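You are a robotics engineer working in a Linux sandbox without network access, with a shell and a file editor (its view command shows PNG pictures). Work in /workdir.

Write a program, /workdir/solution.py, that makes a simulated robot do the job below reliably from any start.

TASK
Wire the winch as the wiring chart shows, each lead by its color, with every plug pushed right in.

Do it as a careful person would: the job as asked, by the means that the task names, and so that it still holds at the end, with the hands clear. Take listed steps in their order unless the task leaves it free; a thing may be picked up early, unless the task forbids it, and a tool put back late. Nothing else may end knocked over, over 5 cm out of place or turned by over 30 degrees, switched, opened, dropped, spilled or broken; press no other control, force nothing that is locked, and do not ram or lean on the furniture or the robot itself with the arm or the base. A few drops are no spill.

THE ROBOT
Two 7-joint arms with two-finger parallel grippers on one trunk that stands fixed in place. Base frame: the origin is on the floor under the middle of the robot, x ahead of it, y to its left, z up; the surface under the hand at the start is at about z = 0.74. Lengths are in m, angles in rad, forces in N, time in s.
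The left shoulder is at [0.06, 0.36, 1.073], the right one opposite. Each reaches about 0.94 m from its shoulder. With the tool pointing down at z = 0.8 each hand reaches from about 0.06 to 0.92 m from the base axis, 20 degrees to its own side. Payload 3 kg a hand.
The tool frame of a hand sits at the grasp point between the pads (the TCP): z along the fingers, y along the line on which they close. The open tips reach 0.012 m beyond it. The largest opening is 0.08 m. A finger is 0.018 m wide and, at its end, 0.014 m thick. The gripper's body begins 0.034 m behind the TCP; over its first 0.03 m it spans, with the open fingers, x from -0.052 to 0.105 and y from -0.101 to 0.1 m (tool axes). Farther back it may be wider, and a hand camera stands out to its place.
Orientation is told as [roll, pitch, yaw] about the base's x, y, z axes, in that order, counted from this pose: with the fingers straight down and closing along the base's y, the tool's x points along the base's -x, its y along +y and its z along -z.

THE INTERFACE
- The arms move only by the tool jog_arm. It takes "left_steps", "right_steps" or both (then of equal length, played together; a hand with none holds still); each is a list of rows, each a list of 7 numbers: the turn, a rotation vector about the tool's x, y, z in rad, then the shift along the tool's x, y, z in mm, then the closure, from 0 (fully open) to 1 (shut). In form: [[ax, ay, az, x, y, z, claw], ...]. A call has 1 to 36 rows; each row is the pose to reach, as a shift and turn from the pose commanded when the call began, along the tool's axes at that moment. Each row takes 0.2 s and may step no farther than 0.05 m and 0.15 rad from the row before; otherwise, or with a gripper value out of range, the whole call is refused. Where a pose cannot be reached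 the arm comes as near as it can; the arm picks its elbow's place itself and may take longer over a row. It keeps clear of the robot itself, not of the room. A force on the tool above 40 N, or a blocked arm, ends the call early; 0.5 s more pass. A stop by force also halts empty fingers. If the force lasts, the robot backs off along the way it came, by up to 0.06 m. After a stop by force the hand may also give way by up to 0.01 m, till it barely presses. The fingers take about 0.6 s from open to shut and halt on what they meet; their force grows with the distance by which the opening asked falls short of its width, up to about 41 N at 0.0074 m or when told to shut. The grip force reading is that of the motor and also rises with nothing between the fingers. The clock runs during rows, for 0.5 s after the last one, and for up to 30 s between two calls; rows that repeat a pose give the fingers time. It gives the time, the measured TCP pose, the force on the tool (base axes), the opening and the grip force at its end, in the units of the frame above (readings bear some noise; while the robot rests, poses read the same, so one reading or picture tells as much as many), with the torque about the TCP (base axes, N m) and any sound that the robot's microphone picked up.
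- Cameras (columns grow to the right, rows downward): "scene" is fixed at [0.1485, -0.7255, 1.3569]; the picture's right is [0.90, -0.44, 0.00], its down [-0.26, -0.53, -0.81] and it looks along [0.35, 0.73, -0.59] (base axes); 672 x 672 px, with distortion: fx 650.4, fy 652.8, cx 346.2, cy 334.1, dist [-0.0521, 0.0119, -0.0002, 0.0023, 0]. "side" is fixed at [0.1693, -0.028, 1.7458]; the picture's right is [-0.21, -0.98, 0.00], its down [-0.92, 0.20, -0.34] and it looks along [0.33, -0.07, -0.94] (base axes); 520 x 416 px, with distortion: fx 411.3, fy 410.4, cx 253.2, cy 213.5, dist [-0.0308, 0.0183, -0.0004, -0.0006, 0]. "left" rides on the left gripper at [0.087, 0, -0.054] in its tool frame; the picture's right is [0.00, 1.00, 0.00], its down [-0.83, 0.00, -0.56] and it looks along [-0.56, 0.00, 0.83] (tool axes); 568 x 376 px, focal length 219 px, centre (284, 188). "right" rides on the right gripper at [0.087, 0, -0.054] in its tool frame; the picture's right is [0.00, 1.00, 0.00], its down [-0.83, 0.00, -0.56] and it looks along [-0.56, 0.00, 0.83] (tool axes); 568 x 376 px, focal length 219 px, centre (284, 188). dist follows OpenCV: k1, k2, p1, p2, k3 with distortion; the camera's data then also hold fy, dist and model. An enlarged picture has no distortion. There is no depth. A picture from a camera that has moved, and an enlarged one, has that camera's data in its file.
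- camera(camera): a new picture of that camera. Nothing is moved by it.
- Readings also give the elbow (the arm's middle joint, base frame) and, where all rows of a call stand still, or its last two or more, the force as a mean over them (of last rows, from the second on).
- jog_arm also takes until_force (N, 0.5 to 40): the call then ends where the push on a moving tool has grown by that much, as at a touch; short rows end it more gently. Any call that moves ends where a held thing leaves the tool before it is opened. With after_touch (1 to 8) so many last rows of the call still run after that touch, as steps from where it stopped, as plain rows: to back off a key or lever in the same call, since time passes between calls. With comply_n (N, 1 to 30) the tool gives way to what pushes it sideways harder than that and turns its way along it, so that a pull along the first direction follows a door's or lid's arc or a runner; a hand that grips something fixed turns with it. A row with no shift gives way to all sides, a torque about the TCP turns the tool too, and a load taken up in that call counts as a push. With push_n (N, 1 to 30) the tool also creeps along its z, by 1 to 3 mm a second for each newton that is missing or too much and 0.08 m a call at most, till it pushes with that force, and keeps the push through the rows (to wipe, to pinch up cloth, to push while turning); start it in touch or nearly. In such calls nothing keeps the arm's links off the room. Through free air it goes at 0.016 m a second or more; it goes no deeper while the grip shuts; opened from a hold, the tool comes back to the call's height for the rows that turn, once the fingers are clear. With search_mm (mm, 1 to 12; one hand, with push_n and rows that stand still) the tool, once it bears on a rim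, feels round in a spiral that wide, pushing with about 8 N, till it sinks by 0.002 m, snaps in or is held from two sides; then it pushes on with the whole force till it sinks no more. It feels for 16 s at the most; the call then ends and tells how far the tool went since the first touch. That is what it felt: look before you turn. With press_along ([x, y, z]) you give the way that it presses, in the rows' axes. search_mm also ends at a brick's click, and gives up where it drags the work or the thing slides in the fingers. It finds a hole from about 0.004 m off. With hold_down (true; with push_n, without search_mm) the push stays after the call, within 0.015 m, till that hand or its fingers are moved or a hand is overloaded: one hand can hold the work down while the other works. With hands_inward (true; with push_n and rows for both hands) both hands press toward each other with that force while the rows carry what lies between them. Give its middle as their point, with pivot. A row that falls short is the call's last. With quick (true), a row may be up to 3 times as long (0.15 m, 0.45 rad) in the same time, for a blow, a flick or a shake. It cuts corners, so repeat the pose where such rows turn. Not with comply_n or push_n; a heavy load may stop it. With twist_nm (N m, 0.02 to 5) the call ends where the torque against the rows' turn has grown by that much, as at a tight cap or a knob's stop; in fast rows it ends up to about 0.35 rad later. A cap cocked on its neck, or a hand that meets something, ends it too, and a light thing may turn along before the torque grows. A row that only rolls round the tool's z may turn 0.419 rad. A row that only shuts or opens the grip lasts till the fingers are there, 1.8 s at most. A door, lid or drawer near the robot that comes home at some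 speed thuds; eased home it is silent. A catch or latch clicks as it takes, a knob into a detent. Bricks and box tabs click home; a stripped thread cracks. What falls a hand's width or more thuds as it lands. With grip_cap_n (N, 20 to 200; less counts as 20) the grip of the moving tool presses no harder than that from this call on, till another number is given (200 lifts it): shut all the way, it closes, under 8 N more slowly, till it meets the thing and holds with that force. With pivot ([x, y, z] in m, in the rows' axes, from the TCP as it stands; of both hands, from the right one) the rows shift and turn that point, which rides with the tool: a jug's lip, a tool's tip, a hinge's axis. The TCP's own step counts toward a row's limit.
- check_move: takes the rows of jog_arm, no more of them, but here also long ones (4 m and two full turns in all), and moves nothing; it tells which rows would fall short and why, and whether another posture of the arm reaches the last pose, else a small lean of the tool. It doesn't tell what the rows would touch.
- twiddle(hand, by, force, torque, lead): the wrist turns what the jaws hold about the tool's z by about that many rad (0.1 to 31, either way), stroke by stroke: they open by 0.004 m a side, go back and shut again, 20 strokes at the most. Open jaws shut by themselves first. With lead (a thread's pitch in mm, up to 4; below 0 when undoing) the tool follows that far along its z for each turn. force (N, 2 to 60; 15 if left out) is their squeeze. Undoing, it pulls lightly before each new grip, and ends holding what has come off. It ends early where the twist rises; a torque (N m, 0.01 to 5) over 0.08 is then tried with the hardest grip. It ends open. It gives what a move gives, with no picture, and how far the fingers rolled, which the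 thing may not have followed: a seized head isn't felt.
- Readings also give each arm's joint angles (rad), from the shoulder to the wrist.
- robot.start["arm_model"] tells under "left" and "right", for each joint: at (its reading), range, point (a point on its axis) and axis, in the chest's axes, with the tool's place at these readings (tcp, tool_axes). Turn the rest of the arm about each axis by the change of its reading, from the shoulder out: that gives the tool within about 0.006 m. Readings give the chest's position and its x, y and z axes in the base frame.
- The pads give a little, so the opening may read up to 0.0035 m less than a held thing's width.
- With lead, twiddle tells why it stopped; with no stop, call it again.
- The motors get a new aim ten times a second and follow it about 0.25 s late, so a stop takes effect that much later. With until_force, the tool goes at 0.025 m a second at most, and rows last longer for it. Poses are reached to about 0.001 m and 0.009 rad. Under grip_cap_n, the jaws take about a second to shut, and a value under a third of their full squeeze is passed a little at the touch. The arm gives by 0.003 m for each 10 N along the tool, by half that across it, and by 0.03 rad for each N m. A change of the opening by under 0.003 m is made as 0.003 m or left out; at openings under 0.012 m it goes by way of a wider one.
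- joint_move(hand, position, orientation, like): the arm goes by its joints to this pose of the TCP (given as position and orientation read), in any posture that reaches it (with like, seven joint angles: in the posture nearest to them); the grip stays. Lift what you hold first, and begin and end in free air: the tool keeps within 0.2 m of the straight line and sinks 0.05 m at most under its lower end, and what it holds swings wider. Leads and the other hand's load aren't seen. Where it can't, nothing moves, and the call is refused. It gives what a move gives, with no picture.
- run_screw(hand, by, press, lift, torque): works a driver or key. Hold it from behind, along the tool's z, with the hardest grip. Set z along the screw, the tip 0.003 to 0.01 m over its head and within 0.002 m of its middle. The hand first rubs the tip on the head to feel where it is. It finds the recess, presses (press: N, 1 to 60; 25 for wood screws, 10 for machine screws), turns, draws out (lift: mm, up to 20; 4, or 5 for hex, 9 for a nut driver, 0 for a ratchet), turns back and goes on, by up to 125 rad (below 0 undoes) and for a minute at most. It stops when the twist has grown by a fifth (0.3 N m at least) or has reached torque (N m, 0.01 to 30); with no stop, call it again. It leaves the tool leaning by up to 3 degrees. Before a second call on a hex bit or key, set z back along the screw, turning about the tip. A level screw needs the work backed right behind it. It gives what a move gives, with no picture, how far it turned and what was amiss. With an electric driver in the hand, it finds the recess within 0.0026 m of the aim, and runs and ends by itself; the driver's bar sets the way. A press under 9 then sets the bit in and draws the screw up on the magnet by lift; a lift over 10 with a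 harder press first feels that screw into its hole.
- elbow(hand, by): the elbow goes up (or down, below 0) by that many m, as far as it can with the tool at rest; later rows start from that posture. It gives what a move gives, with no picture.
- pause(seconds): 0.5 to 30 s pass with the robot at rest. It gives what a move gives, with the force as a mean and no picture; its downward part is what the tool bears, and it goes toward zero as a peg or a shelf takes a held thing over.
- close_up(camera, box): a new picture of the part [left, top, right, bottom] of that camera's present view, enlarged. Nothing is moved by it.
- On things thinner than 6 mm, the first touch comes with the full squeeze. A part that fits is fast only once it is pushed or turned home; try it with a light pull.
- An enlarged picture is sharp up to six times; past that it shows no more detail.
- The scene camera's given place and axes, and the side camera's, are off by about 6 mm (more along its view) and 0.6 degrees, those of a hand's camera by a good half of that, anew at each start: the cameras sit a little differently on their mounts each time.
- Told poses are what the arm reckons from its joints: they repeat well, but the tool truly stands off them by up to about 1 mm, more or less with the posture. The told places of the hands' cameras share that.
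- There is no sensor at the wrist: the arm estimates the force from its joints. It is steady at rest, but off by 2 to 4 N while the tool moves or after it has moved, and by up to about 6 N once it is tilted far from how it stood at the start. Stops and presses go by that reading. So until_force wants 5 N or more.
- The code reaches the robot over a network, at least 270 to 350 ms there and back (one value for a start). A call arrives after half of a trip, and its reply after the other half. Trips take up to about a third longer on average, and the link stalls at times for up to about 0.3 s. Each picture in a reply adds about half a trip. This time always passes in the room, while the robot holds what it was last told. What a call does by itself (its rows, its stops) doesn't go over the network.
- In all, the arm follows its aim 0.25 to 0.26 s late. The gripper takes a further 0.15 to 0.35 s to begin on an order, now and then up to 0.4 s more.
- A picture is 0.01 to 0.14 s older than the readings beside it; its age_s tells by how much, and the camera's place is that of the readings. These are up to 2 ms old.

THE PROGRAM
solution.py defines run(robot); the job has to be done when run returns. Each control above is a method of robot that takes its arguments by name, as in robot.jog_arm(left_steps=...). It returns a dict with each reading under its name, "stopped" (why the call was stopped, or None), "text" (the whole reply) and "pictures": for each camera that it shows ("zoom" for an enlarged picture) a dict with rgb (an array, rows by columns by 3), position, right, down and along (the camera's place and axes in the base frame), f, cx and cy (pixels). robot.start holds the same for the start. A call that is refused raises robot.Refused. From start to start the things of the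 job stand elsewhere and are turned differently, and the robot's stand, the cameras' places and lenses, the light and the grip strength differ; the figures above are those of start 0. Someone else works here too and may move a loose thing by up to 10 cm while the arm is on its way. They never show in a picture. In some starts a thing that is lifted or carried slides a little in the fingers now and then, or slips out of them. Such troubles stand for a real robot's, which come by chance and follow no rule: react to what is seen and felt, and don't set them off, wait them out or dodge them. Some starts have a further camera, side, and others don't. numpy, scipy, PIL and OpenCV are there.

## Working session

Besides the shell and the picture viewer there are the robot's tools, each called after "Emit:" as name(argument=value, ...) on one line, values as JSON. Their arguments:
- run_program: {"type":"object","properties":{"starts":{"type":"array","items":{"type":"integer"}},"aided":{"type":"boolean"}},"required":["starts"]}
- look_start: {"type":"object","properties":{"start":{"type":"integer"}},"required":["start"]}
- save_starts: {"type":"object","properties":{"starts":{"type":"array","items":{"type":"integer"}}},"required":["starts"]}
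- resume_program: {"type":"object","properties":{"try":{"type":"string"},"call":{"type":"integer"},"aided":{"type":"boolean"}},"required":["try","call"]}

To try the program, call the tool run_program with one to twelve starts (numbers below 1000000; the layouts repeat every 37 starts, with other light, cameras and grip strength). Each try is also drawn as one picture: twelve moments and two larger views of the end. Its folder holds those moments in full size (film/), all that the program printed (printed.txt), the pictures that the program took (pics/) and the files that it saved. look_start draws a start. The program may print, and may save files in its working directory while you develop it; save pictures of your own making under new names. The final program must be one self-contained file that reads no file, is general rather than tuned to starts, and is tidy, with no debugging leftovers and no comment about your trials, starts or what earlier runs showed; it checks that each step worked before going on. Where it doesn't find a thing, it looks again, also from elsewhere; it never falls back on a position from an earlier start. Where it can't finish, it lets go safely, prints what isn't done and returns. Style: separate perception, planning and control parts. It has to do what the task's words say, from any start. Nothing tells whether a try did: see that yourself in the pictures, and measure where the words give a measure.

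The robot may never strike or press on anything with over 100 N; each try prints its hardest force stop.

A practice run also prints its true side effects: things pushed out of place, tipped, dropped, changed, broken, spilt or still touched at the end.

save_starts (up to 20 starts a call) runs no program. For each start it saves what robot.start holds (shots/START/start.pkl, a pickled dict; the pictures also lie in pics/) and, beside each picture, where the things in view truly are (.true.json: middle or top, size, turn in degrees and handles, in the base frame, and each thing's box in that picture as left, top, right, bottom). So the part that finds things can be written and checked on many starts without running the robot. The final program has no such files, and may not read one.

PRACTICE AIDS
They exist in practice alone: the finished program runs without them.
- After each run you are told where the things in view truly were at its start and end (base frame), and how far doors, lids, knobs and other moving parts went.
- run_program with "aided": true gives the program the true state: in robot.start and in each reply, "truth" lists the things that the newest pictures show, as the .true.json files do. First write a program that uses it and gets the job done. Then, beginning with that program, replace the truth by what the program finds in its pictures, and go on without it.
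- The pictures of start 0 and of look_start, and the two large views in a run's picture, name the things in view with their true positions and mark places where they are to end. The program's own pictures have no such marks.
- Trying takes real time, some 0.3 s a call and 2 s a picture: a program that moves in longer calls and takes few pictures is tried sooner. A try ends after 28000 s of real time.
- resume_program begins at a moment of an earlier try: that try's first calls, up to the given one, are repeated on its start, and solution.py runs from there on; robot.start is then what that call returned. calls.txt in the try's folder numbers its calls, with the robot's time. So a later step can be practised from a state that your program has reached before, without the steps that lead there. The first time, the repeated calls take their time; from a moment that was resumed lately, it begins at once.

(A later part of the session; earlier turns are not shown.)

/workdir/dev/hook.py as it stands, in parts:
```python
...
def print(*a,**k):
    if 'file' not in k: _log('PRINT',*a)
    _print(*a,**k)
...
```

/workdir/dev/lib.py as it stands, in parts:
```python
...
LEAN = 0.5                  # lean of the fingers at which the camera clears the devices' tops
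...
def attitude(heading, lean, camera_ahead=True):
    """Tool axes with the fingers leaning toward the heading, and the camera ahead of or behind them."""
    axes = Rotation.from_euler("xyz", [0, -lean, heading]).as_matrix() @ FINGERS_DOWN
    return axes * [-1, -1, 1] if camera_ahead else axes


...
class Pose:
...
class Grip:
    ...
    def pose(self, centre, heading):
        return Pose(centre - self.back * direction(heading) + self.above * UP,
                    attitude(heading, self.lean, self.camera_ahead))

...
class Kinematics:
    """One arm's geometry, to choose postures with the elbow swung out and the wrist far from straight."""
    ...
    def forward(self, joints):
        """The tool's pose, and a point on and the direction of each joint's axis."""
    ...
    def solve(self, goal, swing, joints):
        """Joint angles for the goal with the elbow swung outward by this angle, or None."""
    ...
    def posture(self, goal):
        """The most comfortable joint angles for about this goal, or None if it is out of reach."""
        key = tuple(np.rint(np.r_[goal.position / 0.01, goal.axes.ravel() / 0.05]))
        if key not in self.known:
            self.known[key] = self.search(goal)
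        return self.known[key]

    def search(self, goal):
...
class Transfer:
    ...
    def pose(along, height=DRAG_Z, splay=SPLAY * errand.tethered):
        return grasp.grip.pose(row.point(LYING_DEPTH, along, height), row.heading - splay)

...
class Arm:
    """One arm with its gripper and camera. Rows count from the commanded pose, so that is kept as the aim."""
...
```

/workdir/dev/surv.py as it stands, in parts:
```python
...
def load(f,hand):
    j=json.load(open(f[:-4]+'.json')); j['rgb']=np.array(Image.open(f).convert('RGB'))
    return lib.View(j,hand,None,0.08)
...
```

```bash
cd /workdir && sed -n 930,1402p solution.py
```

```text
        stopped = self.reply["stopped"]
        if stopped:
            raise (Snag if "force" in stopped else Mishap)(stopped.split(";")[0])
        if np.linalg.norm(self.pose.position - self.aim.position) > 0.006:
            raise Mishap(f"the {self.hand} hand fell short")

    def swing(self, goal, like=None):
        """One move by the joints, into the posture given or else the one that is planned for the goal."""
        joints = self.kinematics.posture(goal) if like is None else np.array(like)
        if joints is None:
            raise Refusal(f"a pose is out of the {self.hand} hand's reach")
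        orientation = Rotation.from_matrix(goal.axes @ FINGERS_DOWN).as_euler("xyz")
        self.reply = self.call(self.robot.joint_move, hand=self.hand, position=goal.position.tolist(),
                               orientation=orientation.tolist(), like=joints.tolist())
        self.aim = self.pose if self.reply["stopped"] else goal
        self.check_arrival()

    def travel(self, goal, step=0.45, turn=1.2):
        """A long move by the joints, in parts short enough to stay near the straight line; else straight along it."""
        for pose in self.pose.path_to(goal, step, turn)[:-1]:
            with suppress(Refusal):
                self.swing(pose)
        try:
            self.swing(goal)
        except Refusal:
            self.jog(goal)

    def approach(self, goal):
        """Travels with the empty hand. Where the wrist has to roll far, it does so high over the table."""
        joints = self.kinematics.posture(goal)
        if joints is not None and abs(joints[6] - self.reply[f"{self.hand}_joint angles"][6]) > 2.2:
            for pose in (self.pose, goal):
                if pose.position[2] < OVERVIEW_Z - 0.05 and self.kinematics.reaches(pose.at_height(OVERVIEW_Z)):
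                    self.travel(pose.at_height(OVERVIEW_Z), turn=np.inf)
        self.travel(goal)

    def return_to_start(self):
        self.swing(self.first_view.tool, self.robot.start[f"{self.hand}_joint angles"])

    def look(self, points=None):
        """A picture from the hand's camera, enlarged round the points if there are any."""
        if points is None:
            picture = self.call(self.robot.camera, camera=self.hand)["pictures"][self.hand]
        else:
            first, now = self.first_view, self.pose
            pixels = first.project(first.tool.position + (points - now.position) @ now.axes @ first.tool.axes.T)
            size = np.array(first.rgb.shape[1::-1])
            box = np.r_[np.clip(pixels.min(axis=0) - 4, 0, size - 40), np.clip(pixels.max(axis=0) + 4, 40, size)]
            picture = self.call(self.robot.close_up, camera=self.hand, box=box.astype(int).tolist())["pictures"]["zoom"]
        view = View(picture, self.hand, self.pose, self.opening)
        view.remount(self.mount)
        return view

    def holds(self, grip):
        """Whether the shut fingers stand as far apart as the plug's barrel, or its cable, makes them."""
        return self.closure == 1 and (0.001 if grip.on_cable else 0.0115) < self.opening < 0.016

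    def press(self, way):
        """Presses the held plug along this way, feeling for the hole. Tells whether it snapped in."""
        self.jog(rest=4, push_n=PUSH_FORCE, press_along=(way @ self.aim.axes).tolist(), search_mm=6)
        return "snap" in self.reply["text"]

    def shove(self, shift):
        """Pushes the held plug straight on, by this much at the most."""
        self.jog(self.aim.shifted(shift), step=0.002, until_force=PUSH_FORCE + 3)


class Job:
    def __init__(self, robot):
        self.arms = {hand: Arm(robot, hand) for hand in ("left", "right")}
        self.active = None
        self.row = self.wiring = None
        self.places = {}      # colour: where along the row its leftmost loose plug was last seen
        self.gaps = {}        # socket with a plug in it: how far that stands out from home
        self.parked = {}      # colour: the place, left of the devices, where it waits
        self.pushes = []      # the socket of every push so far
        self.attempt = self.snags = 0

    def use(self, hand):
        """Gives the table to one hand, or to none; the other waits at its side."""
        if self.active not in (None, hand):
            arm = self.arms[self.active]
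            side = arm.kinematics.side
            arm.travel(Pose(np.array([0.45, 0.6 * side, 1.05]), attitude(0.3 * side, LEAN)), step=0.6)
        self.active = hand
        return self.arms.get(hand)

    def go_to(self, pose, *also):
        """Brings an empty hand to the pose: the one at work if it reaches this and the other poses."""
        for hand in sorted(self.arms, key=lambda hand: hand != self.active):
            if self.arms[hand].kinematics.reaches(pose, *also):
                arm = self.use(hand)
                arm.approach(pose)
                return arm
        raise Mishap("a pose is out of both hands' reach")

    def look_from_above(self, ahead, aside):
        """Views across the whole table, two from each hand."""
        views = []
        for arm in self.arms.values():
            across = aside + 0.28 * arm.kinematics.side
            arm.jog(Pose(np.array([ahead, across, 1.02]), attitude(0, 0.3, camera_ahead=False)))
            views += [arm.look(around(np.array([ahead + 0.24, across + half, SOCKET_Z]), 0.1, 0.16, 0.012))
                      for half in (-0.15, 0.15)]
        return views

    def look_from_front(self, row):
        """Views of a roughly known row of sockets, and of the chart behind it, from three places for each hand."""
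        def half_row(side):
            return around(row.point(0, 0.11 * side, SOCKET_Z), 0.02, 0.2, 0.02)

        views, stand = [], partial(survey_place, row)
        for arm in self.arms.values():
            side = arm.kinematics.side
            arm.jog(Pose(stand(-0.16, 0.34 * side, 0.96), attitude(row.heading - 0.5 * side, 0.15, camera_ahead=False)))
            views.append(arm.look(half_row(side)))
        for hand in ("right", "left"):
            arm = self.use(hand)
            side = arm.kinematics.side
            arm.travel(Pose(stand(-0.2, 0.09 * side, 0.9), attitude(row.heading, 1.1)), turn=np.inf)
            views.append(arm.look(half_row(side)))
            arm.travel(Pose(stand(-0.24, 0.04 * side, 1.0), attitude(row.heading, 1.4)))
            views.append(arm.look(around(row.point(0.1, 0, 0.93), 0.1, 0.25, 0.12)))
        return views

    def chart_views(self, row):
        """Closer views of the chart, from one place after another."""
        for depth, along in ((-0.15, 0.0), (-0.2, 0.1), (-0.2, -0.1)):
            arm = self.go_to(Pose(survey_place(row, depth, along, 1.05), attitude(row.heading, 1.4)))
            yield arm.look(around(row.point(0.2, 0, 0.95), 0.05, 0.22, 0.12))

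    def survey(self):
        """Finds the sockets, calibrates both cameras on them and reads the chart; from other places if need be."""
        for ahead, aside in ((0.48, 0.0), (0.48, 0.12), (0.48, -0.12), (0.56, 0.05), (0.42, -0.05)):
            views = self.look_from_above(ahead, aside)
            guesses = rough_rows(views)
            if not guesses:
                continue
            views += self.look_from_front(guesses[0])
            for row, mounts in filter(None, (adjust_row(views, guess) for guess in guesses)):
                for view in chain(reversed(views), self.chart_views(row)):
                    if wiring := read_chart(view, row):
                        self.row, self.wiring = row, wiring
                        for hand, arm in self.arms.items():
                            arm.mount = mounts[hand]
                        return
            self.use(None)
            for arm in self.arms.values():
                arm.return_to_start()
        raise Mishap("the sockets were not all found, or the chart could not be read")

    def socket_plug(self, index):
        """The plug that belongs in a socket, as it stands when it is home."""
        return Plug(self.wiring[index], self.row.sockets[index] - COLLAR * self.row.inward, self.row.heading)

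    def is_home(self, index):
        """Whether a plug is seen to be home. Once it has had a second firm push, more is put down to the camera."""
        return self.gaps.get(index, np.inf) <= (HOME if self.pushes.count(index) < 2 else 2 * HOME)

    def seated_plugs(self):
        return [replace(self.socket_plug(index), centre=self.socket_plug(index).at(-gap))
                for index, gap in self.gaps.items()]

    def find(self, colour):
        """Looks for a lead where it was last seen, then all over the table. Gives its loose plugs and the sight."""
        known = [self.places[colour] + offset for offset in np.roll((-0.03, 0.09, -0.12), -self.attempt)[:2]
                 if colour in self.places]
        for depth, along in [*product([-0.17], known), *product((-0.17, -0.25), (0.2, -0.2, 0.45, -0.45))]:
            pose = Pose(self.row.point(depth, along, OVERVIEW_Z), attitude(self.row.heading, LEAN))
            try:
                sight = scan_table(self.go_to(pose).look(), self.row, self.seated_plugs())
            except Snag:
                raise
            except Mishap:
                continue
            for plug in sorted(sight.plugs, key=lambda plug: self.row.along(plug.centre)):
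                self.places[plug.colour] = self.row.along(plug.centre)
            if any(plug.colour == colour for plug in sight.plugs):
                return left_to_right([plug for plug in sight.plugs if plug.colour == colour]), sight
        raise Mishap(f"no loose {colour} plug was seen")

    def crosses_wiring(self, start, end):
        low, high = (end, start - 0.05) if end < start else (start + 0.05, end)
        return any(low < self.row.places[index] < high for index in self.gaps)

    def plan(self, hands, plugs, sight, errand):
        arms = {hand: self.arms[hand].kinematics for hand in hands}
        transfer = plan_transfer(arms, self.row, plugs, sight, self.seated_plugs(), errand, max(0, self.attempt - 1))
        if transfer is None:
            raise Mishap(f"no hand can take the {plugs[0].colour} plug")
        return transfer

    def take(self, rough, sight, errand):
        """Measures the plug of a roughly planned transfer from close by and lifts it. Gives the exact transfer."""
        arm, colour = self.use(rough.hand), rough.plug.colour
        arm.approach(rough.grasp.pose.shifted(HOVER * UP))
        plug = measure_plug(arm.look(around(rough.plug.centre, 0.048, 0.048, 0.008)), rough.plug)
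        if plug is None:
            raise Mishap(f"the {colour} plug is not where it was")
        others = [other for other in sight.plugs if other is not rough.plug]
        transfer = self.plan([rough.hand], [plug], replace(sight, plugs=others), errand)
        grasp = transfer.grasp
        if np.linalg.norm(arm.aim.turn_to(grasp.pose)) > 0.35:
            arm.approach(grasp.pose.shifted(HOVER * UP))
        arm.jog(grasp.pose.shifted(0.05 * UP), opening=grasp.opening, rest=2)
        arm.jog(*grasp.descent(), until_force=TOUCH_FORCE)
        if arm.pose.position[2] > grasp.pose.position[2] + 0.007:
            raise Mishap(f"something lies in the fingers' way to the {colour} plug")
        arm.jog(arm.aim.at_height(arm.pose.position[2] + 0.0005), opening=0)
        if not arm.holds(grasp.grip):
            raise Mishap(f"the fingers missed the {colour} plug")
        raised = arm.aim.shifted(0.01 * UP)
        arm.jog(raised, self.drawn_back(raised), self.drawn_back(raised).at_height(max(DRAG_Z, raised.position[2])))
        return transfer

    def drawn_back(self, pose):
        """The pose, moved clear of the seated plugs."""
        return pose.shifted(min(0, -0.11 - self.row.depth(pose.position)) * self.row.inward)

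    def carry(self, transfer, way):
        arm = self.arms[transfer.hand]
        for pose in way:
            self.places[transfer.plug.colour] = self.row.along((arm.pose.position + pose.position) / 2)
            arm.travel(pose, step=0.25)
            if not arm.holds(transfer.grasp.grip):
                raise Mishap(f"the {transfer.plug.colour} plug slipped in the fingers")
        self.places[transfer.plug.colour] = self.row.along(arm.pose.position)

    def let_go(self):
        """Lays down what the hand at work holds, and lifts the open hand."""
        arm = self.arms[self.active]
        if arm.closure == 1 and arm.opening > 0.001 and arm.pose.position[2] > LYING_Z + 0.02:
            with suppress(Mishap):
                low = self.drawn_back(arm.pose).at_height(LYING_Z + 0.03)
                if np.linalg.norm(low.position - arm.pose.position) > 0.06:
                    arm.travel(low.at_height(DRAG_Z), step=0.25)
                arm.jog(low, low.at_height(LYING_Z + 0.0095), step=0.006, until_force=TOUCH_FORCE)
        with suppress(Mishap):
            arm.jog(opening=max(arm.opening, RELEASE_OPENING), rest=1)
        with suppress(Mishap):
            arm.jog(arm.aim.at_height(max(arm.aim.position[2], LYING_Z + HOVER + 0.01)))

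    def unhook(self):
        """Frees a hand that a cable holds back, by opening it wide where it last touched down and that is slack."""
        arm = self.arms[self.active]
        self.snags += 1
        if self.snags > MOST_SNAGS:
            raise Mishap("a hand keeps getting caught")
        self.gaps = dict.fromkeys(self.gaps, 1.5 * HOME)    # the tug may have loosened any plug
        if arm.touchdown and np.linalg.norm(arm.touchdown.position - arm.pose.position) < 0.25:
            with suppress(Mishap):
                arm.travel(arm.touchdown.shifted(0.04 * UP))
                arm.jog(arm.touchdown, step=0.004, until_force=TOUCH_FORCE)
                arm.jog(opening=0.04 + 0.015 * self.snags, rest=2)

    def push_home(self, arm, grip, index):
        """Pushes the held plug into the socket in front of it and lets go. One that has not gone in is drawn back."""
        row = self.row
        if not arm.press(row.inward):
            if row.depth(arm.pose.position) < row.depth(entry_pose(row, index, grip, -0.015).position):
                arm.jog(entry_pose(row, index, grip, 0.035), step=0.004)
                return False
            arm.shove(OVERTRAVEL * row.inward)
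        self.leave_seated(arm, index)
        return True

    def leave_seated(self, arm, index):
        """Lets go of a plug that has been pushed in, and rises to where it can be inspected."""
        self.gaps[index] = 0.0
        self.pushes.append(index)
        arm.jog(opening=RELEASE_OPENING, rest=1)
        arm.jog(arm.pose.shifted(0.035 * UP - 0.015 * self.row.inward), self.inspection_pose(index))

    def insert(self, transfer, index):
        """Measures how the plug sits in the fingers, lines it up and pushes it home. Tells whether it went in."""
        arm, grip, row, colour = self.arms[transfer.hand], transfer.grasp.grip, self.row, self.wiring[index]
        for _ in range(2):
            centre = arm.pose.position + grip.back * row.inward - grip.above * UP
            held = measure_held(arm.look(around(centre, 0.048, 0.02, 0.008)), Plug(colour, centre, row.heading))
            grip = held and grip.corrected(arm.pose.position, held)
            if not (grip and grip.suits_socket):
                return False
            arm.jog(entry_pose(row, index, grip, 0.008))
            if self.push_home(arm, grip, index):
                return True
        return False

    def plug_in(self, index):
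        """One try at getting a loose plug into a socket. It may end with the plug laid down for another grip."""
        colour, row = self.wiring[index], self.row
        partner = next((other for other in self.gaps if self.wiring[other] == colour), None)
        if self.attempt in (3, 7) and colour in self.places and self.make_room(index, partner):
            return
        plugs, sight = self.find(colour)
        plug = plugs[0]     # taken by its right plug, a lead would trail to the left, under the wired ones
        beyond_wiring = self.crosses_wiring(self.places[colour], row.places[index])
        if partner is not None:
            if self.attempt < 2 and self.clear_strays(sight, row.places[max(index, partner)]):
                return
            errand = Errand(row.places[partner] - TRAIL, index, tethered=True)
        elif crossed(plugs) and self.attempt < ATTEMPTS - 2:
            plug = plugs[self.attempt % 2]      # only a lift by the cable that lies on top undoes a crossing
            errand = Errand(row.places[index] - TRAIL if beyond_wiring else self.places[colour], hanging=True)
        elif beyond_wiring:
            errand = Errand(row.places[index] - 0.07, index, hanging=True)
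        else:
            errand = Errand(row.places[index], index)
        transfer = self.take(self.plan(self.arms, [plug], sight, errand), sight, errand)
        self.carry(transfer, transfer.way)
        if transfer.to_socket:
            if self.insert(transfer, index):
                self.places[colour] = row.places[index] - TRAIL
                return
            print(f"The {colour} plug sits badly in the fingers or did not go in; taking it anew.")
            self.carry(transfer, [transfer.spot])
        self.let_go()

    def inspection_pose(self, index):
        return Pose(self.row.sockets[index] - 0.095 * self.row.inward + 0.07 * UP, attitude(self.row.heading, LEAN))

    def inspect(self, index):
        """Measures how far a socket's plug stands out, and forgets the plug if it is not there."""
        pose, plug, arm = self.inspection_pose(index), self.socket_plug(index), self.arms.get(self.active)
        if arm is None or np.linalg.norm(arm.pose.position - pose.position) > 0.01:
            arm = self.go_to(pose)
        self.gaps[index] = seating_gap(arm.look(around(plug.at(-0.02), 0.045, 0.04, 0.008)), plug)
        if self.gaps[index] is None:
            del self.gaps[index]

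    def grip_seated(self, index):
        """Shuts a hand on the plug that stands in a socket."""
        grip = Grip.from_table()
        pose = grip.pose(self.socket_plug(index).at(-self.gaps[index]), self.row.heading)
        arm = self.go_to(self.inspection_pose(index), entry_pose(self.row, index, grip, -0.04))
        arm.jog(pose.shifted(0.035 * UP - 0.015 * self.row.inward), opening=RELEASE_OPENING, rest=2)
        arm.jog(pose, step=0.005, until_force=TOUCH_FORCE)
        arm.jog(opening=0)
        return arm, Grasp(pose, self.row.heading, RELEASE_OPENING, grip, 0)

    def push_again(self, index):
        """Takes a plug that is only partly in its socket, and pushes it home."""
        arm, grasp = self.grip_seated(index)
        if not arm.holds(grasp.grip):
            del self.gaps[index]
            raise Mishap(f"the fingers missed the {self.wiring[index]} plug in its socket")
        arm.shove((self.gaps[index] + OVERTRAVEL) * self.row.inward)
        self.leave_seated(arm, index)

    def lay_out_anew(self, index):
        """Pulls a lead's one seated plug, and lifts the lead high to free its other plug before laying it down."""
        print(f"Laying the {self.wiring[index]} lead out anew.")
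        arm, grasp = self.grip_seated(index)
        errand = Errand(self.row.places[index] - TRAIL, hanging=True)
        transfer = route(arm.hand, arm.kinematics, self.row, self.socket_plug(index), grasp, errand)
        pulled = entry_pose(self.row, index, grasp.grip, 0.035)
        if transfer and arm.holds(grasp.grip) and not arm.jog(pulled, step=0.003, until_force=PUSH_FORCE + 8):
            del self.gaps[index]
            self.carry(transfer, [self.drawn_back(pulled)] + transfer.way)
        else:
            arm.jog(opening=RELEASE_OPENING, rest=1)
        self.let_go()

    def lies_loose(self, colour):
        return colour not in self.parked and all(self.wiring[index] != colour for index in self.gaps)

    def draw_aside(self, colour, at_least_to=np.inf):
        """Moves a loose lead some way to the right, if there is room. Tells whether it was moved."""
        return not self.shift(colour, max(min(self.places[colour] - 0.12, at_least_to), waiting_place(self.row)))

    def clear_strays(self, sight, edge):
        """Draws aside a loose lead that would be wired over, left of this edge. Tells whether it did."""
        return any(self.lies_loose(colour) and self.draw_aside(colour, edge - 0.1)
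                   for colour in strays(sight.plugs, self.row, edge))

    def make_room(self, index, partner):
        """Frees a plug that cannot be taken, by moving its own lead or a loose one near it. Tells whether it did."""
        colour = self.wiring[index]
        if partner is None:
            return self.draw_aside(colour, self.row.places[index])
        near = [name for name in self.places
                if self.lies_loose(name) and abs(self.places[name] - self.places[colour]) < 0.15]
        if not any(map(self.draw_aside, near)):
            self.lay_out_anew(partner)
        return True

    def connect(self, *sockets):
        """One step toward having the plugs home in these sockets, in turn. Tells whether that is seen to be so."""
        index = next((index for index in sockets if not self.is_home(index)), sockets[-1])
        if index not in self.gaps:
            self.plug_in(index)
        elif not self.is_home(index):
            self.push_again(index)
        if index in self.gaps:
            self.inspect(index)
        return all(map(self.is_home, sockets))

    def wire(self, first, second):
        self.persist(self.connect, first)
        if first in self.gaps:
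            self.persist(self.connect, first, second)

    def shift(self, colour, place):
        """One try at getting a lead's left plug to a place along the row. Tells whether it lies there already."""
        plugs, sight = self.find(colour)
        start = self.places[colour]
        if abs(start - place) < 0.06:
            return True
        hanging = self.crosses_wiring(start, place)
        if place > start:
            errand = Errand(place, hanging=hanging, overshoot=0.04)
        else:
            plugs, errand = plugs[::-1], Errand(place - TRAIL, hanging=hanging)
        rough = self.plan(self.arms, plugs, sight, errand)
        if abs(self.row.along(rough.spot.position - rough.plug.centre + self.row.origin)) < 0.04:
            return True
        transfer = self.take(rough, sight, errand)
        self.carry(transfer, transfer.way)
        self.let_go()
        return False

    def persist(self, step, *arguments):
        """Repeats a step until it tells that it is finished, letting go after every mishap."""
        for self.attempt in range(ATTEMPTS):
            try:
                if step(*arguments):
                    return
            except Mishap as mishap:
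                print(f"Trying again: {mishap}.")
                if isinstance(mishap, Snag):
                    self.unhook()
                self.let_go()

    def work(self):
        self.survey()
        order = work_order(self.wiring)
        for colour in COLOURS:
            if colour not in self.places:
                self.persist(self.find, colour)
        self.parked = parking_places(order, self.places, self.row)
        for colour, place in self.parked.items():
            self.persist(self.shift, colour, place)
        for colour, sockets in order.items():
            while colour in self.parked and (topmost := self.parked.popitem()[0]) != colour:
                self.persist(self.shift, topmost, waiting_place(self.row))      # it may lie on the one that is wanted
            self.wire(*sockets)
        for _ in range(3):      # go over all sockets until none needs another push
            pushes = len(self.pushes)
            for sockets in reversed(order.values()):
                self.wire(*sockets)
            if len(self.pushes) == pushes:
                break

    def finish(self):
        """Takes the hands clear and tells what is not done."""
        if self.active:
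            self.let_go()
            with suppress(Mishap):
                self.use(None)
        missing = [f"{colour} in socket {index + 1} from the left" for index, colour in enumerate(self.wiring or [])
                   if not self.is_home(index)]
        if not self.wiring:
            print("Not done: no lead is plugged in.")
        else:
            print(f"Not done: {', '.join(missing)}." if missing else "All plugs are home.")


def run(robot):
    job = Job(robot)
    try:
        job.work()
    except Mishap as mishap:
        print(f"Stopping: {mishap}.")
    job.finish()
```

```bash
cd /workdir && python3 - <<'E'
import json,glob,numpy as np,re
rows={}
for f in glob.glob('runs/*/pics/000_scene.json'):
    s=int(re.search(r'start(\d+)',f).group(1))
    rows[s]=json.load(open(f))['position']
P=np.array(list(rows.values()))
print(len(P))
for s,p in sorted(rows.items(),key=lambda kv:np.linalg.norm(np.abs(kv[1])-[0.06,0.36,1.073]))[:40]:
    print(s,s%37,p,round(float(np.linalg.norm(np.abs(p)-[0.06,0.36,1.073])),3))
print(P.min(0),P.max(0))
S=np.array([json.load(open(f))['position'] for f in glob.glob('runs/*/pics/000_side.json')])
print(len(S),S.min(0),S.max(0))
E
ls dev; ls shots | wc -l
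```

```text
157
104 30 [0.0368, -0.5723, 1.1749] 0.237
170 22 [0.0606, -0.5799, 1.2109] 0.26
87 13 [0.063, -0.5794, 1.2177] 0.263
119 8 [0.1266, -0.5615, 1.2453] 0.273
861336 13 [0.074, -0.5772, 1.2442] 0.277
101 27 [0.076, -0.6368, 1.088] 0.278
96 22 [0.0781, -0.5833, 1.2394] 0.279
883388 13 [0.0739, -0.5617, 1.2723] 0.284
105 31 [-0.0065, -0.6021, 1.2354] 0.296
260782 6 [0.0673, -0.5902, 1.2765] 0.307
66597 34 [0.0528, -0.6143, 1.2494] 0.31
305997 7 [0.0241, -0.6295, 1.228] 0.313
118778 8 [0.1746, -0.5749, 1.2831] 0.322
465315 3 [0.2142, -0.5434, 1.2879] 0.322
98 24 [0.1329, 0.6683, 1.1797] 0.334
96222 22 [0.139, -0.6233, 1.2661] 0.336
15223 16 [0.1636, 0.6929, 1.1586] 0.359
91 17 [0.054, 0.6518, 1.2981] 0.369
207 22 [0.1837, -0.6681, 1.2419] 0.372
181 33 [0.1997, -0.6381, 1.2817] 0.375
657118 35 [0.1128, -0.6722, 1.2758] 0.376
81 7 [0.109, 0.69, 1.2503] 0.378
76 2 [0.196, -0.5614, 1.3652] 0.38
220 35 [0.0543, -0.5353, 1.415] 0.384
724985 7 [0.1129, 0.6799, 1.2803] 0.385
72 35 [0.081, -0.5774, 1.3915] 0.386
703111 0 [0.0735, 0.5447, 1.415] 0.389
989230 35 [0.1112, -0.6284, 1.3508] 0.39
114595 6 [0.1259, -0.5573, 1.4032] 0.39
38879 29 [-0.0326, 0.5585, 1.4114] 0.393
454434 0 [-0.0213, -0.5644, 1.4103] 0.396
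183 35 [0.0906, -0.5744, 1.4049] 0.396
111 0 [-0.03, -0.5386, 1.4283] 0.399
236123 26 [0.0674, 0.6302, 1.3715] 0.403
103 29 [-0.0204, 0.56, 1.4233] 0.405
102 28 [0.0004, -0.6121, 1.3857] 0.406
127 16 [0.0565, -0.6397, 1.3758] 0.412
302625 2 [0.0661, 0.6107, 1.4006] 0.413
128 17 [0.0112, -0.6398, 1.3736] 0.414
100 26 [0.1695, -0.5721, 1.412] 0.415
[-0.2911 -1.3552  1.0761] [0.8597 1.5212 2.2271]
191 [-0.4003 -1.1542  1.0727] [0.7286 1.7166 2.2036]
G.pkl
a_.py
base.py
cut.sh
dv.py
e1.py
e10.py
e11.py
e12.py
e2.py
e3.py
e4.py
e5.py
e6.py
e7.py
e8.py
e9.py
ed.py
final_a.txt
final_b.txt
force.py
geo.py
hd.py
hook.py
kin.py
lay.json
lg.py
lib.py
lib_a.py
m1.py
mc.py
mc1.py
mc2.py
mc_out.pkl
mk.sh
mont.py
nowary.py
o1.txt
o2.txt
p0.py
p1.py
p2.py
p2_old.py
p2_old.txt
p2_v18.txt
p3.py
p3_old.txt
p3_v18.txt
p4.py
p4_old.txt
p4_v18.txt
repush.py
repush2.py
resume181.py
s1.py
s2.py
s3.py
s4.py
s5.py
snag.py
sonly.py
stops.py
stub.py
surv.py
surveys.pkl
sv.py
sv2.py
sv3.py
sv4.py
t1.py
t2.py
t3.py
t9.py
touch.py
38
```

```bash
cd /workdir/dev && cat mk.sh; cat ed.py; cat stops.py; cat > cam1.py <<'E'
import pickle,json,glob,re,numpy as np
from lib import *
start=pickle.load(open(sorted(glob.glob('../shots/*/start.pkl'))[0],'rb'))
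K={h:Kinematics(start,h) for h in('left','right')}
k=K['right']
print(np.round(k.pivots,3)); print(np.round(k.limits,2))
cams={}
for f in glob.glob('../runs/*/pics/000_s*.json'):
    s=int(re.search(r'start(\d+)',f).group(1))
    if f.endswith('scene.json') or f.endswith('side.json'):
        cams[s,f[-10:-5]]=np.array(json.load(open(f))['position'])
def dist(piv,c):
    pts=np.vstack([np.linspace(piv[a],piv[b],12) for a,b in((0,2),(2,3),(3,4),(4,6))])
    return np.linalg.norm(pts-c,axis=1).min()
poses={'park':Pose(np.array([0.45,-0.6,1.05]),attitude(-0.3,LEAN))}
for x in(0.65,0.8):
  for y in(-0.3,0,0.25):
    poses[f'entry{x},{y}']=Pose(np.array([x-0.06,y,0.79]),attitude(0,LEAN))
    poses[f'over{x},{y}']=Pose(np.array([x-0.17,y,0.97]),attitude(0,LEAN))
    poses[f'hang{x},{y}']=Pose(np.array([x-0.15,y,1.19]),attitude(0,LEAN))
poses['grasp']=Pose(np.array([0.5,-0.35,0.75]),attitude(0.5,LEAN))
poses['grasp2']=Pose(np.array([0.5,-0.35,0.75]),attitude(-0.5,LEAN))
sw=np.arange(0,2.01,0.25)
for n,g in poses.items():
    j0=k.posture(g)
    if j0 is None: print(n,'none'); continue
    out=[]
    for s in sw:
        j=k.solve(g,s,j0)
        if j is None: out.append('   --    '); continue
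        room=np.minimum(j-k.limits[:,0],k.limits[:,1]-j)
        strain=10*np.sum(np.maximum(0,0.35-room)**2)+4*max(0,0.6-j[5])**2+4*max(0,0.7-j[1])**2
        out.append(f'{strain:4.2f}/{j[5]:4.2f}')
    print(f'{n:16s}',np.round(k.forward(j0)[1][3],2),' '.join(out))
res=[]
for key,c in cams.items():
    c=np.array([c[0],-abs(c[1]),c[2]])
    d=[dist(k.forward(k.posture(g))[1],c) for g in poses.values() if k.posture(g) is not None]
    res.append((min(d),d[0],key,c))
for r in sorted(res,key=lambda r:r[0])[:45]: print(round(r[0],3),round(r[1],3),r[2],r[3])
print(len({k[0] for k in cams}))
E
python3 cam1.py
```

```text
cd /workdir/dev; cat p0.py p1.py $( [ -f p2.py ] && echo p2.py ) p3.py p4.py > lib.py; cat lib.py "$@" > ../solution.py; python -m py_compile ../solution.py; python -m pyflakes lib.py 2>/dev/null
def edit(f,*pairs):
    s=open('/workdir/dev/'+f).read()
    for a,b in zip(pairs[::2],pairs[1::2]):
        assert s.count(a)==1,(s.count(a),a); s=s.replace(a,b)
    open('/workdir/dev/'+f,'w').write(s)


_plain_call = Arm.call


def _logged_call(self, control, **arguments):
    import traceback
    reply = _plain_call(self, control, **arguments)
    stopped = reply.get("stopped")
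    text = reply.get("text", "")
    if stopped and ("until_force" not in arguments or "40" in str(stopped) or "above" in str(stopped)) or "40 N" in text:
        chain = ">".join(f.name for f in traceback.extract_stack()[-6:-1])
        print("STOP", reply.get("t"), chain, {k: v for k, v in arguments.items() if "steps" not in k}, "|", stopped, "|",
              reply.get(f"{self.hand}_position"), reply.get(f"{self.hand}_wrist_force"), "|", text[:300].replace("\n", " "))
    return reply


Arm.call = _logged_call
[[ 0.06  -0.36   1.073]
 [ 0.06  -0.36   1.073]
 [-0.051 -0.369  1.369]
 [ 0.025 -0.356  1.398]
 [ 0.408 -0.298  1.332]
 [ 0.408 -0.298  1.332]
 [ 0.495 -0.286  1.225]]
[[-2.86  2.86]
 [-1.73  1.73]
 [-2.86  2.86]
 [ 0.1   3.04]
 [-2.86  2.86]
 [-0.58  3.12]
 [-3.65  2.08]]
park             [-0.11 -0.56  1.27]    --        --        --     0.31/0.62 0.01/0.82 0.00/1.03 0.10/1.25 1.10/1.48    --    
entry0.65,-0.3   [ 0.24 -0.61  1.18] 1.52/0.00 0.70/0.20 0.17/0.39 0.00/0.58 0.00/0.77 0.00/0.96 0.36/1.13    --        --    
over0.65,-0.3    [ 0.07 -0.63  1.26]    --     1.13/0.23 0.25/0.45 0.07/0.68 0.07/0.91 0.08/1.14 0.27/1.36    --        --    
hang0.65,-0.3    [ 0.05 -0.61  1.28]    --     1.32/0.80 0.09/0.90 0.00/1.05 0.00/1.22 0.00/1.41 0.00/1.61 0.32/1.82 1.22/2.04
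entry0.65,0      [ 0.37 -0.41  1.16] 0.45/0.27 0.08/0.46 0.00/0.65 0.00/0.84 0.00/1.02 0.00/1.20 0.47/1.37    --        --    
over0.65,0       [ 0.31 -0.46  1.25] 1.74/0.45 0.80/0.63 0.17/0.83 0.00/1.04 0.00/1.25 0.00/1.46 0.06/1.67 0.99/1.87    --    
hang0.65,0       [ 0.27 -0.46  1.3 ]    --     0.71/1.01 0.23/1.15 0.01/1.32 0.00/1.50 0.00/1.69 0.00/1.88 0.05/2.07 0.64/2.26
entry0.65,0.25   [ 0.33 -0.18  1.09] 0.00/0.67 0.00/0.76 0.00/0.88 0.00/0.99 0.00/1.11 0.19/1.23 0.77/1.34    --        --    
over0.65,0.25    [ 0.32 -0.22  1.21] 0.05/0.81 0.02/0.92 0.00/1.06 0.00/1.21 0.00/1.37 0.00/1.53 0.03/1.68 0.58/1.83    --    
hang0.65,0.25    [ 0.27 -0.2   1.26] 0.17/1.23 0.11/1.31 0.02/1.40 0.00/1.51 0.00/1.63 0.00/1.75 0.00/1.87 0.00/1.98 0.05/2.09
entry0.8,-0.3    [ 0.31 -0.56  1.14] 1.48/-0.01 0.72/0.18 0.24/0.36 0.02/0.54 0.00/0.71 0.02/0.89 0.62/1.05    --        --    
over0.8,-0.3     [ 0.19 -0.6   1.25] 2.40/0.12 1.16/0.27 0.22/0.47 0.00/0.68 0.00/0.89 0.00/1.10 0.08/1.31 1.08/1.51    --    
hang0.8,-0.3     [ 0.17 -0.57  1.3 ]    --     0.74/0.74 0.23/0.85 0.00/1.00 0.00/1.17 0.00/1.35 0.00/1.54 0.10/1.74 0.79/1.93
entry0.8,0       [ 0.38 -0.36  1.11] 0.28/0.33 0.07/0.47 0.00/0.61 0.00/0.76 0.00/0.91 0.09/1.06 0.72/1.20    --        --    
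over0.8,0        [ 0.34 -0.42  1.23] 0.58/0.45 0.29/0.60 0.04/0.77 0.00/0.96 0.00/1.14 0.00/1.33 0.04/1.52 0.83/1.69    --    
hang0.8,0        [ 0.3  -0.4   1.29] 1.10/0.90 0.71/0.98 0.23/1.10 0.01/1.24 0.00/1.40 0.00/1.56 0.00/1.72 0.00/1.88 0.35/2.04
entry0.8,0.25 none
over0.8,0.25     [ 0.32 -0.18  1.15] 0.00/0.91 0.00/0.99 0.00/1.08 0.00/1.18 0.00/1.28 0.00/1.39 0.05/1.50 0.41/1.60 1.12/1.68
hang0.8,0.25 none
grasp            [ 0.11 -0.68  1.08]    --        --     1.11/0.11 0.41/0.28 0.07/0.46 0.00/0.65 0.37/0.83    --        --    
grasp2           [ 0.2  -0.63  1.19] 0.61/0.29 0.19/0.48 0.00/0.67 0.00/0.86 0.00/1.04 0.00/1.22 0.24/1.38    --        --    
0.012 0.012 (861336, 'scene') [ 0.074  -0.5772  1.2442]
0.013 0.013 (96, 'scene') [ 0.0781 -0.5833  1.2394]
0.014 0.043 (66597, 'scene') [ 0.0528 -0.6143  1.2494]
0.015 0.033 (105, 'scene') [-0.0065 -0.6021  1.2354]
0.015 0.015 (268853, '_side') [ 0.013  -0.5682  1.2472]
0.016 0.045 (260782, 'scene') [ 0.0673 -0.5902  1.2765]
0.017 0.057 (305997, 'scene') [ 0.0241 -0.6295  1.228 ]
0.017 0.017 (87, 'scene') [ 0.063  -0.5794  1.2177]
0.017 0.069 (118778, 'scene') [ 0.1746 -0.5749  1.2831]
0.022 0.061 (96222, 'scene') [ 0.139  -0.6233  1.2661]
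0.024 0.092 (465315, 'scene') [ 0.2142 -0.5434  1.2879]
0.024 0.024 (170, 'scene') [ 0.0606 -0.5799  1.2109]
0.026 0.034 (119, 'scene') [ 0.1266 -0.5615  1.2453]
0.028 0.042 (883388, 'scene') [ 0.0739 -0.5617  1.2723]
0.038 0.065 (104, 'scene') [ 0.0368 -0.5723  1.1749]
0.043 0.153 (101, 'scene') [ 0.076  -0.6368  1.088 ]
0.044 0.079 (968127, '_side') [ 0.171  -0.6619  1.236 ]
0.046 0.099 (91, 'scene') [ 0.054  -0.6518  1.2981]
0.051 0.089 (181, 'scene') [ 0.1997 -0.6381  1.2817]
0.053 0.095 (98, 'scene') [ 0.1329 -0.6683  1.1797]
0.056 0.087 (207, 'scene') [ 0.1837 -0.6681  1.2419]
0.061 0.104 (657118, 'scene') [ 0.1128 -0.6722  1.2758]
0.064 0.154 (76, 'scene') [ 0.196  -0.5614  1.3652]
0.069 0.113 (724985, 'scene') [ 0.1129 -0.6799  1.2803]
0.069 0.112 (81, 'scene') [ 0.109  -0.69    1.2503]
0.07 0.112 (193878, '_side') [ 0.1257 -0.682   1.272 ]
0.077 0.121 (15223, 'scene') [ 0.1636 -0.6929  1.1586]
0.078 0.226 (123, '_side') [ 0.0769 -0.756   1.0878]
0.078 0.133 (989230, 'scene') [ 0.1112 -0.6284  1.3508]
0.082 0.117 (794232, '_side') [ 0.2168 -0.7051  1.2163]
0.084 0.139 (989230, '_side') [ 0.124  -0.6395  1.3509]
0.087 0.151 (96222, '_side') [ 0.2054 -0.6199  1.3583]
0.088 0.169 (703111, '_side') [ 0.0235 -0.7338  1.1847]
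0.091 0.156 (339146, 'scene') [ 0.1728 -0.6337  1.3639]
0.092 0.146 (236123, 'scene') [ 0.0674 -0.6302  1.3715]
0.094 0.162 (684704, 'scene') [ 0.2729 -0.5936  1.3607]
0.097 0.152 (127, 'scene') [ 0.0565 -0.6397  1.3758]
0.099 0.158 (72, 'scene') [ 0.081  -0.5774  1.3915]
0.101 0.144 (128, 'scene') [ 0.0112 -0.6398  1.3736]
0.102 0.163 (115, 'scene') [ 0.166  -0.6441  1.3699]
0.103 0.179 (114595, 'scene') [ 0.1259 -0.5573  1.4032]
0.104 0.167 (71, 'scene') [ 0.1682 -0.6412  1.3742]
0.104 0.172 (78, 'scene') [ 0.1453 -0.6125  1.3916]
0.107 0.247 (91, '_side') [-0.0096 -0.7513  1.0727]
0.11 0.138 (90865, 'scene') [ 0.2423 -0.7284  1.2161]
157
```

```bash
cd /workdir && python3 - <<'E'
import re
for r in ['039_start975344','039_start124729','039_start99884','038_start725473','038_start973076','039_start118778']:
    L=[l.split() for l in open(f'runs/{r}/calls.txt') if l[0].isdigit()]
    print('==',r, set(len(l) for l in L))
    t0=0; line=''; seg=[]
    prev=None
    groups=[];cur=[]
    for l in L:
        n,t,name=int(l[0]),float(l[1]),l[3]
        if name=='jog_arm': cur.append((n,round(t-t0,1)))
        else:
            if len(cur)>=3: groups.append(cur)
            cur=[]
        t0=t
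    for g in groups: print('  ',g[0][0],[d for _,d in g])
E
head -3 runs/039_start975344/calls.txt
```

```text
== 039_start975344 {4}
   28 [3.5, 4.4, 1.5, 1.7]
   35 [4.2, 1.7, 1.5]
   45 [3.4, 4.5, 1.5, 2.0]
   52 [3.8, 1.6, 1.5]
   62 [4.4, 4.3, 1.6, 1.7]
   70 [1.8, 6.6, 1.5, 1.5]
   80 [3.4, 4.5, 1.4, 1.7]
   88 [1.8, 6.2, 1.6, 1.5]
   100 [3.6, 4.4, 1.5, 1.7]
   107 [1.9, 5.6, 1.7, 1.4]
   116 [3.5, 4.4, 1.6, 1.9]
   124 [1.7, 5.7, 1.7, 1.4]
   134 [3.8, 4.4, 1.5, 1.9]
   142 [2.7, 5.9, 1.7, 1.5]
   151 [3.2, 4.4, 1.5, 1.7]
   159 [2.0, 5.8, 1.6, 1.6]
   170 [5.5, 4.6, 1.4, 1.7]
   181 [3.5, 1.7, 1.7]
   190 [3.1, 4.5, 1.4, 1.8]
   196 [4.3, 1.7, 1.5]
   206 [3.1, 4.4, 1.8, 1.7]
   220 [1.6, 5.1, 1.5, 1.6]
   231 [3.0, 4.5, 1.6, 1.7]
   239 [1.7, 7.0, 1.6, 2.3]
   248 [3.0, 4.2, 2.3, 1.7]
   255 [1.9, 7.0, 1.6, 1.5]
   265 [3.0, 4.3, 1.9, 1.7]
   273 [1.7, 6.5, 2.5, 1.4]
== 039_start124729 {4}
   29 [3.9, 4.5, 1.4, 1.6]
   36 [3.5, 1.4, 1.4]
   46 [3.4, 4.4, 1.4, 1.6]
   53 [3.3, 1.6, 1.3]
   63 [3.5, 4.4, 1.4, 1.8]
   71 [1.8, 5.9, 1.7, 1.4]
   80 [3.1, 4.3, 1.5, 1.6]
   87 [1.9, 6.4, 1.6, 1.4]
   96 [3.4, 4.5, 1.5, 1.6]
   103 [1.7, 6.8, 1.7, 1.4]
   112 [3.3, 4.5, 1.4, 1.6, 1.7, 1.0]
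   122 [3.2, 4.6, 1.4, 1.7]
   130 [2.3, 7.3, 2.5, 1.4]
   143 [3.3, 4.3, 1.4, 1.8]
   151 [2.0, 6.5, 1.6, 1.6]
   162 [3.7, 4.0, 1.5, 1.6]
   170 [1.8, 8.2, 2.4, 1.6]
   179 [3.8, 4.3, 1.5, 1.6]
   190 [3.4, 1.7, 1.4]
   199 [3.0, 4.3, 1.4, 1.7, 1.6, 1.1]
   209 [3.0, 4.4, 1.4, 1.6]
   214 [4.2, 1.7, 1.4]
   224 [3.0, 4.5, 1.4, 1.6]
   238 [1.7, 6.1, 1.6, 1.6]
   250 [3.0, 4.4, 1.5, 1.6]
   258 [1.6, 7.0, 1.6, 1.6]
   267 [3.1, 4.5, 1.2, 1.6]
   274 [1.6, 7.2, 1.6, 1.5]
   284 [3.0, 4.5, 1.6, 1.6]
   292 [2.4, 6.2, 1.6, 1.4]
== 039_start99884 {4}
   28 [3.3, 4.4, 1.8, 1.7]
   35 [3.5, 1.7, 1.6]
   45 [4.1, 4.2, 1.6, 1.7]
   52 [3.5, 1.4, 1.5]
   62 [4.0, 4.4, 1.5, 1.7]
   70 [2.0, 6.8, 1.9, 1.7]
   79 [3.4, 4.5, 1.5, 1.8]
   86 [1.9, 6.1, 1.7, 1.5]
   95 [3.4, 4.6, 1.5, 1.7]
   102 [2.1, 5.3, 1.4, 1.7]
   111 [3.8, 4.3, 1.6, 1.7]
   119 [1.9, 5.3, 1.7, 1.6]
   132 [3.5, 4.5, 1.5, 1.8]
   140 [1.9, 4.9, 1.7, 1.7]
   151 [3.2, 4.6, 1.5, 1.7]
   159 [2.1, 6.5, 2.0, 1.5]
   169 [4.7, 4.4, 1.9, 1.7]
   180 [3.3, 1.7, 1.5]
   192 [3.2, 4.5, 1.5, 1.9]
   199 [1.7, 5.2, 1.5, 1.5]
   209 [3.1, 4.2, 1.5, 1.8]
   217 [1.7, 7.1, 1.6, 1.5]
   227 [3.3, 4.5, 1.5, 1.7]
   239 [3.8, 1.8, 1.5]
   248 [3.2, 4.2, 1.5, 1.7]
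   257 [3.4, 1.7, 1.5]
   265 [2.9, 4.2, 1.7, 1.7]
   274 [3.5, 2.0, 1.5]
   281 [3.1, 4.3, 1.5, 1.7]
   286 [4.3, 1.8, 1.5]
   293 [3.1, 4.6, 1.5, 1.7]
   300 [1.9, 7.0, 1.5, 1.6]
   310 [3.1, 4.5, 1.5, 1.7]
   318 [1.8, 6.0, 1.7, 1.5]
== 038_start725473 {4}
   28 [4.2, 4.2, 1.4, 1.8]
   35 [3.5, 1.5, 1.5]
   45 [3.6, 4.5, 1.4, 1.9]
   52 [3.4, 1.7, 1.6]
   62 [3.6, 4.2, 1.4, 1.7]
   70 [2.0, 6.8, 1.6, 1.5]
   80 [4.1, 4.4, 1.5, 1.7]
   88 [1.9, 5.4, 1.6, 1.6]
   100 [3.8, 4.0, 1.7, 1.7]
   107 [2.1, 5.7, 1.9, 1.4]
   116 [3.7, 4.4, 1.5, 1.7]
   124 [1.9, 4.8, 1.7, 1.7]
   134 [3.4, 4.5, 1.5, 1.7]
   142 [2.2, 6.5, 1.5, 1.6]
   151 [3.8, 4.3, 1.5, 1.7]
   159 [2.0, 4.8, 1.7, 2.2]
   168 [4.7, 4.6, 1.4, 1.6]
   180 [3.4, 1.5, 1.5]
   190 [3.8, 4.4, 1.5, 1.7]
   204 [1.9, 5.6, 1.7, 1.6]
   215 [4.1, 4.3, 1.7, 1.7]
   223 [2.0, 6.0, 1.5, 1.4]
   232 [4.1, 4.3, 1.6, 1.7]
   239 [2.0, 7.0, 1.7, 1.4]
   249 [4.0, 4.4, 1.5, 1.6]
   257 [2.0, 4.9, 1.7, 1.7]
== 038_start973076 {4}
   28 [4.0, 4.3, 1.4, 1.8]
   35 [3.5, 1.4, 1.5]
   45 [4.7, 4.5, 1.4, 1.6]
   52 [3.4, 1.6, 1.3]
   62 [3.8, 4.6, 1.2, 1.6]
   70 [2.1, 6.2, 1.6, 1.5]
   80 [3.7, 4.4, 1.4, 1.7]
   88 [1.9, 5.7, 1.6, 1.4]
   100 [3.5, 4.4, 1.5, 1.6]
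   107 [1.9, 6.0, 1.6, 1.6]
   113 [1.7, 2.4, 1.4, 2.2, 1.9, 1.4]
   126 [4.0, 4.6, 1.4, 1.7]
   134 [2.0, 6.0, 1.7, 1.4]
   147 [4.2, 4.5, 1.4, 1.7]
   154 [2.1, 5.8, 1.7, 1.5]
   165 [3.8, 4.4, 1.5, 1.6]
   173 [2.1, 6.1, 1.6, 1.5]
   182 [5.2, 4.3, 1.5, 1.6]
   193 [3.4, 1.6, 1.5]
   203 [3.9, 4.4, 1.2, 1.8]
   209 [3.5, 1.6, 1.5]
   219 [4.6, 4.5, 1.4, 1.6]
   233 [2.9, 5.5, 1.6, 1.5]
   245 [4.0, 4.4, 1.4, 1.6]
   252 [2.1, 7.4, 1.6, 1.4]
   261 [3.6, 4.1, 1.5, 1.6]
   268 [1.8, 5.7, 1.8, 1.4]
   278 [3.9, 4.5, 1.6, 1.7]
   286 [1.9, 9.6, 1.4, 1.6]
== 039_start118778 {4}
   29 [3.7, 4.3, 1.5, 1.6]
   36 [3.4, 1.7, 1.4]
   45 [3.5, 4.5, 1.4, 1.7]
   51 [3.3, 1.8, 1.3]
   61 [3.4, 4.1, 1.5, 1.7]
   69 [1.9, 6.4, 1.6, 1.5]
   78 [3.5, 4.4, 1.5, 1.6]
   85 [1.9, 5.9, 1.6, 1.5]
   94 [3.6, 4.1, 1.5, 1.6]
   101 [1.9, 5.6, 1.7, 1.4]
   110 [3.5, 4.5, 1.4, 1.7]
   118 [2.0, 6.2, 1.5, 2.2]
   131 [3.5, 4.5, 1.6, 1.7]
   139 [1.6, 7.0, 1.7, 1.6]
   150 [3.3, 4.4, 1.5, 1.6]
   158 [2.5, 6.9, 2.4, 1.6]
   167 [4.9, 4.4, 1.5, 1.6]
   178 [3.4, 1.7, 1.4]
   187 [3.0, 4.5, 1.5, 1.8]
   192 [3.4, 1.7, 1.4]
   202 [3.0, 4.5, 1.2, 1.7]
   216 [1.8, 7.4, 1.8, 1.4]
   228 [2.8, 4.4, 1.4, 1.7]
   235 [1.5, 7.5, 1.7, 1.7]
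   244 [2.9, 4.6, 1.5, 1.6]
   251 [1.7, 7.5, 2.1, 1.4]
   261 [3.1, 4.5, 1.5, 1.6]
   269 [1.6, 7.2, 1.5, 1.6]
1 1.4 s jog_arm
2 1.7 s close_up
3 2.3 s close_up
```

```bash
cd /workdir/dev && cat > stops2.py <<'E'


_plain_call = Arm.call


def _logged_call(self, control, **arguments):
    import traceback, json
    before = self.pose.position.tolist()
    reply = _plain_call(self, control, **arguments)
    if f"{self.hand}_position" in reply and control.__name__ not in ("camera", "close_up"):
        chain = ">".join(f.name for f in traceback.extract_stack()[-5:-1])
        with open("log.jsonl", "a") as file:
            file.write(json.dumps(dict(t=reply.get("t"), hand=self.hand, chain=chain, before=before,
                                       args={k: v for k, v in arguments.items() if "steps" not in k},
                                       stopped=reply.get("stopped"), pos=reply.get(f"{self.hand}_position"),
                                       force=reply.get(f"{self.hand}_wrist_force"),
                                       joints=reply.get(f"{self.hand}_joint angles"),
                                       elbow=reply.get(f"{self.hand}_elbow"),
                                       text=reply.get("text", "")), default=str) + "\n")
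    return reply


Arm.call = _logged_call
E
sed -i 's/ and control.__name__ not in ("camera", "close_up")/ and "camera" not in arguments/' stops2.py && sh mk.sh stops2.py && cmp lib.py final_b.txt
```

```text
(no output)
```

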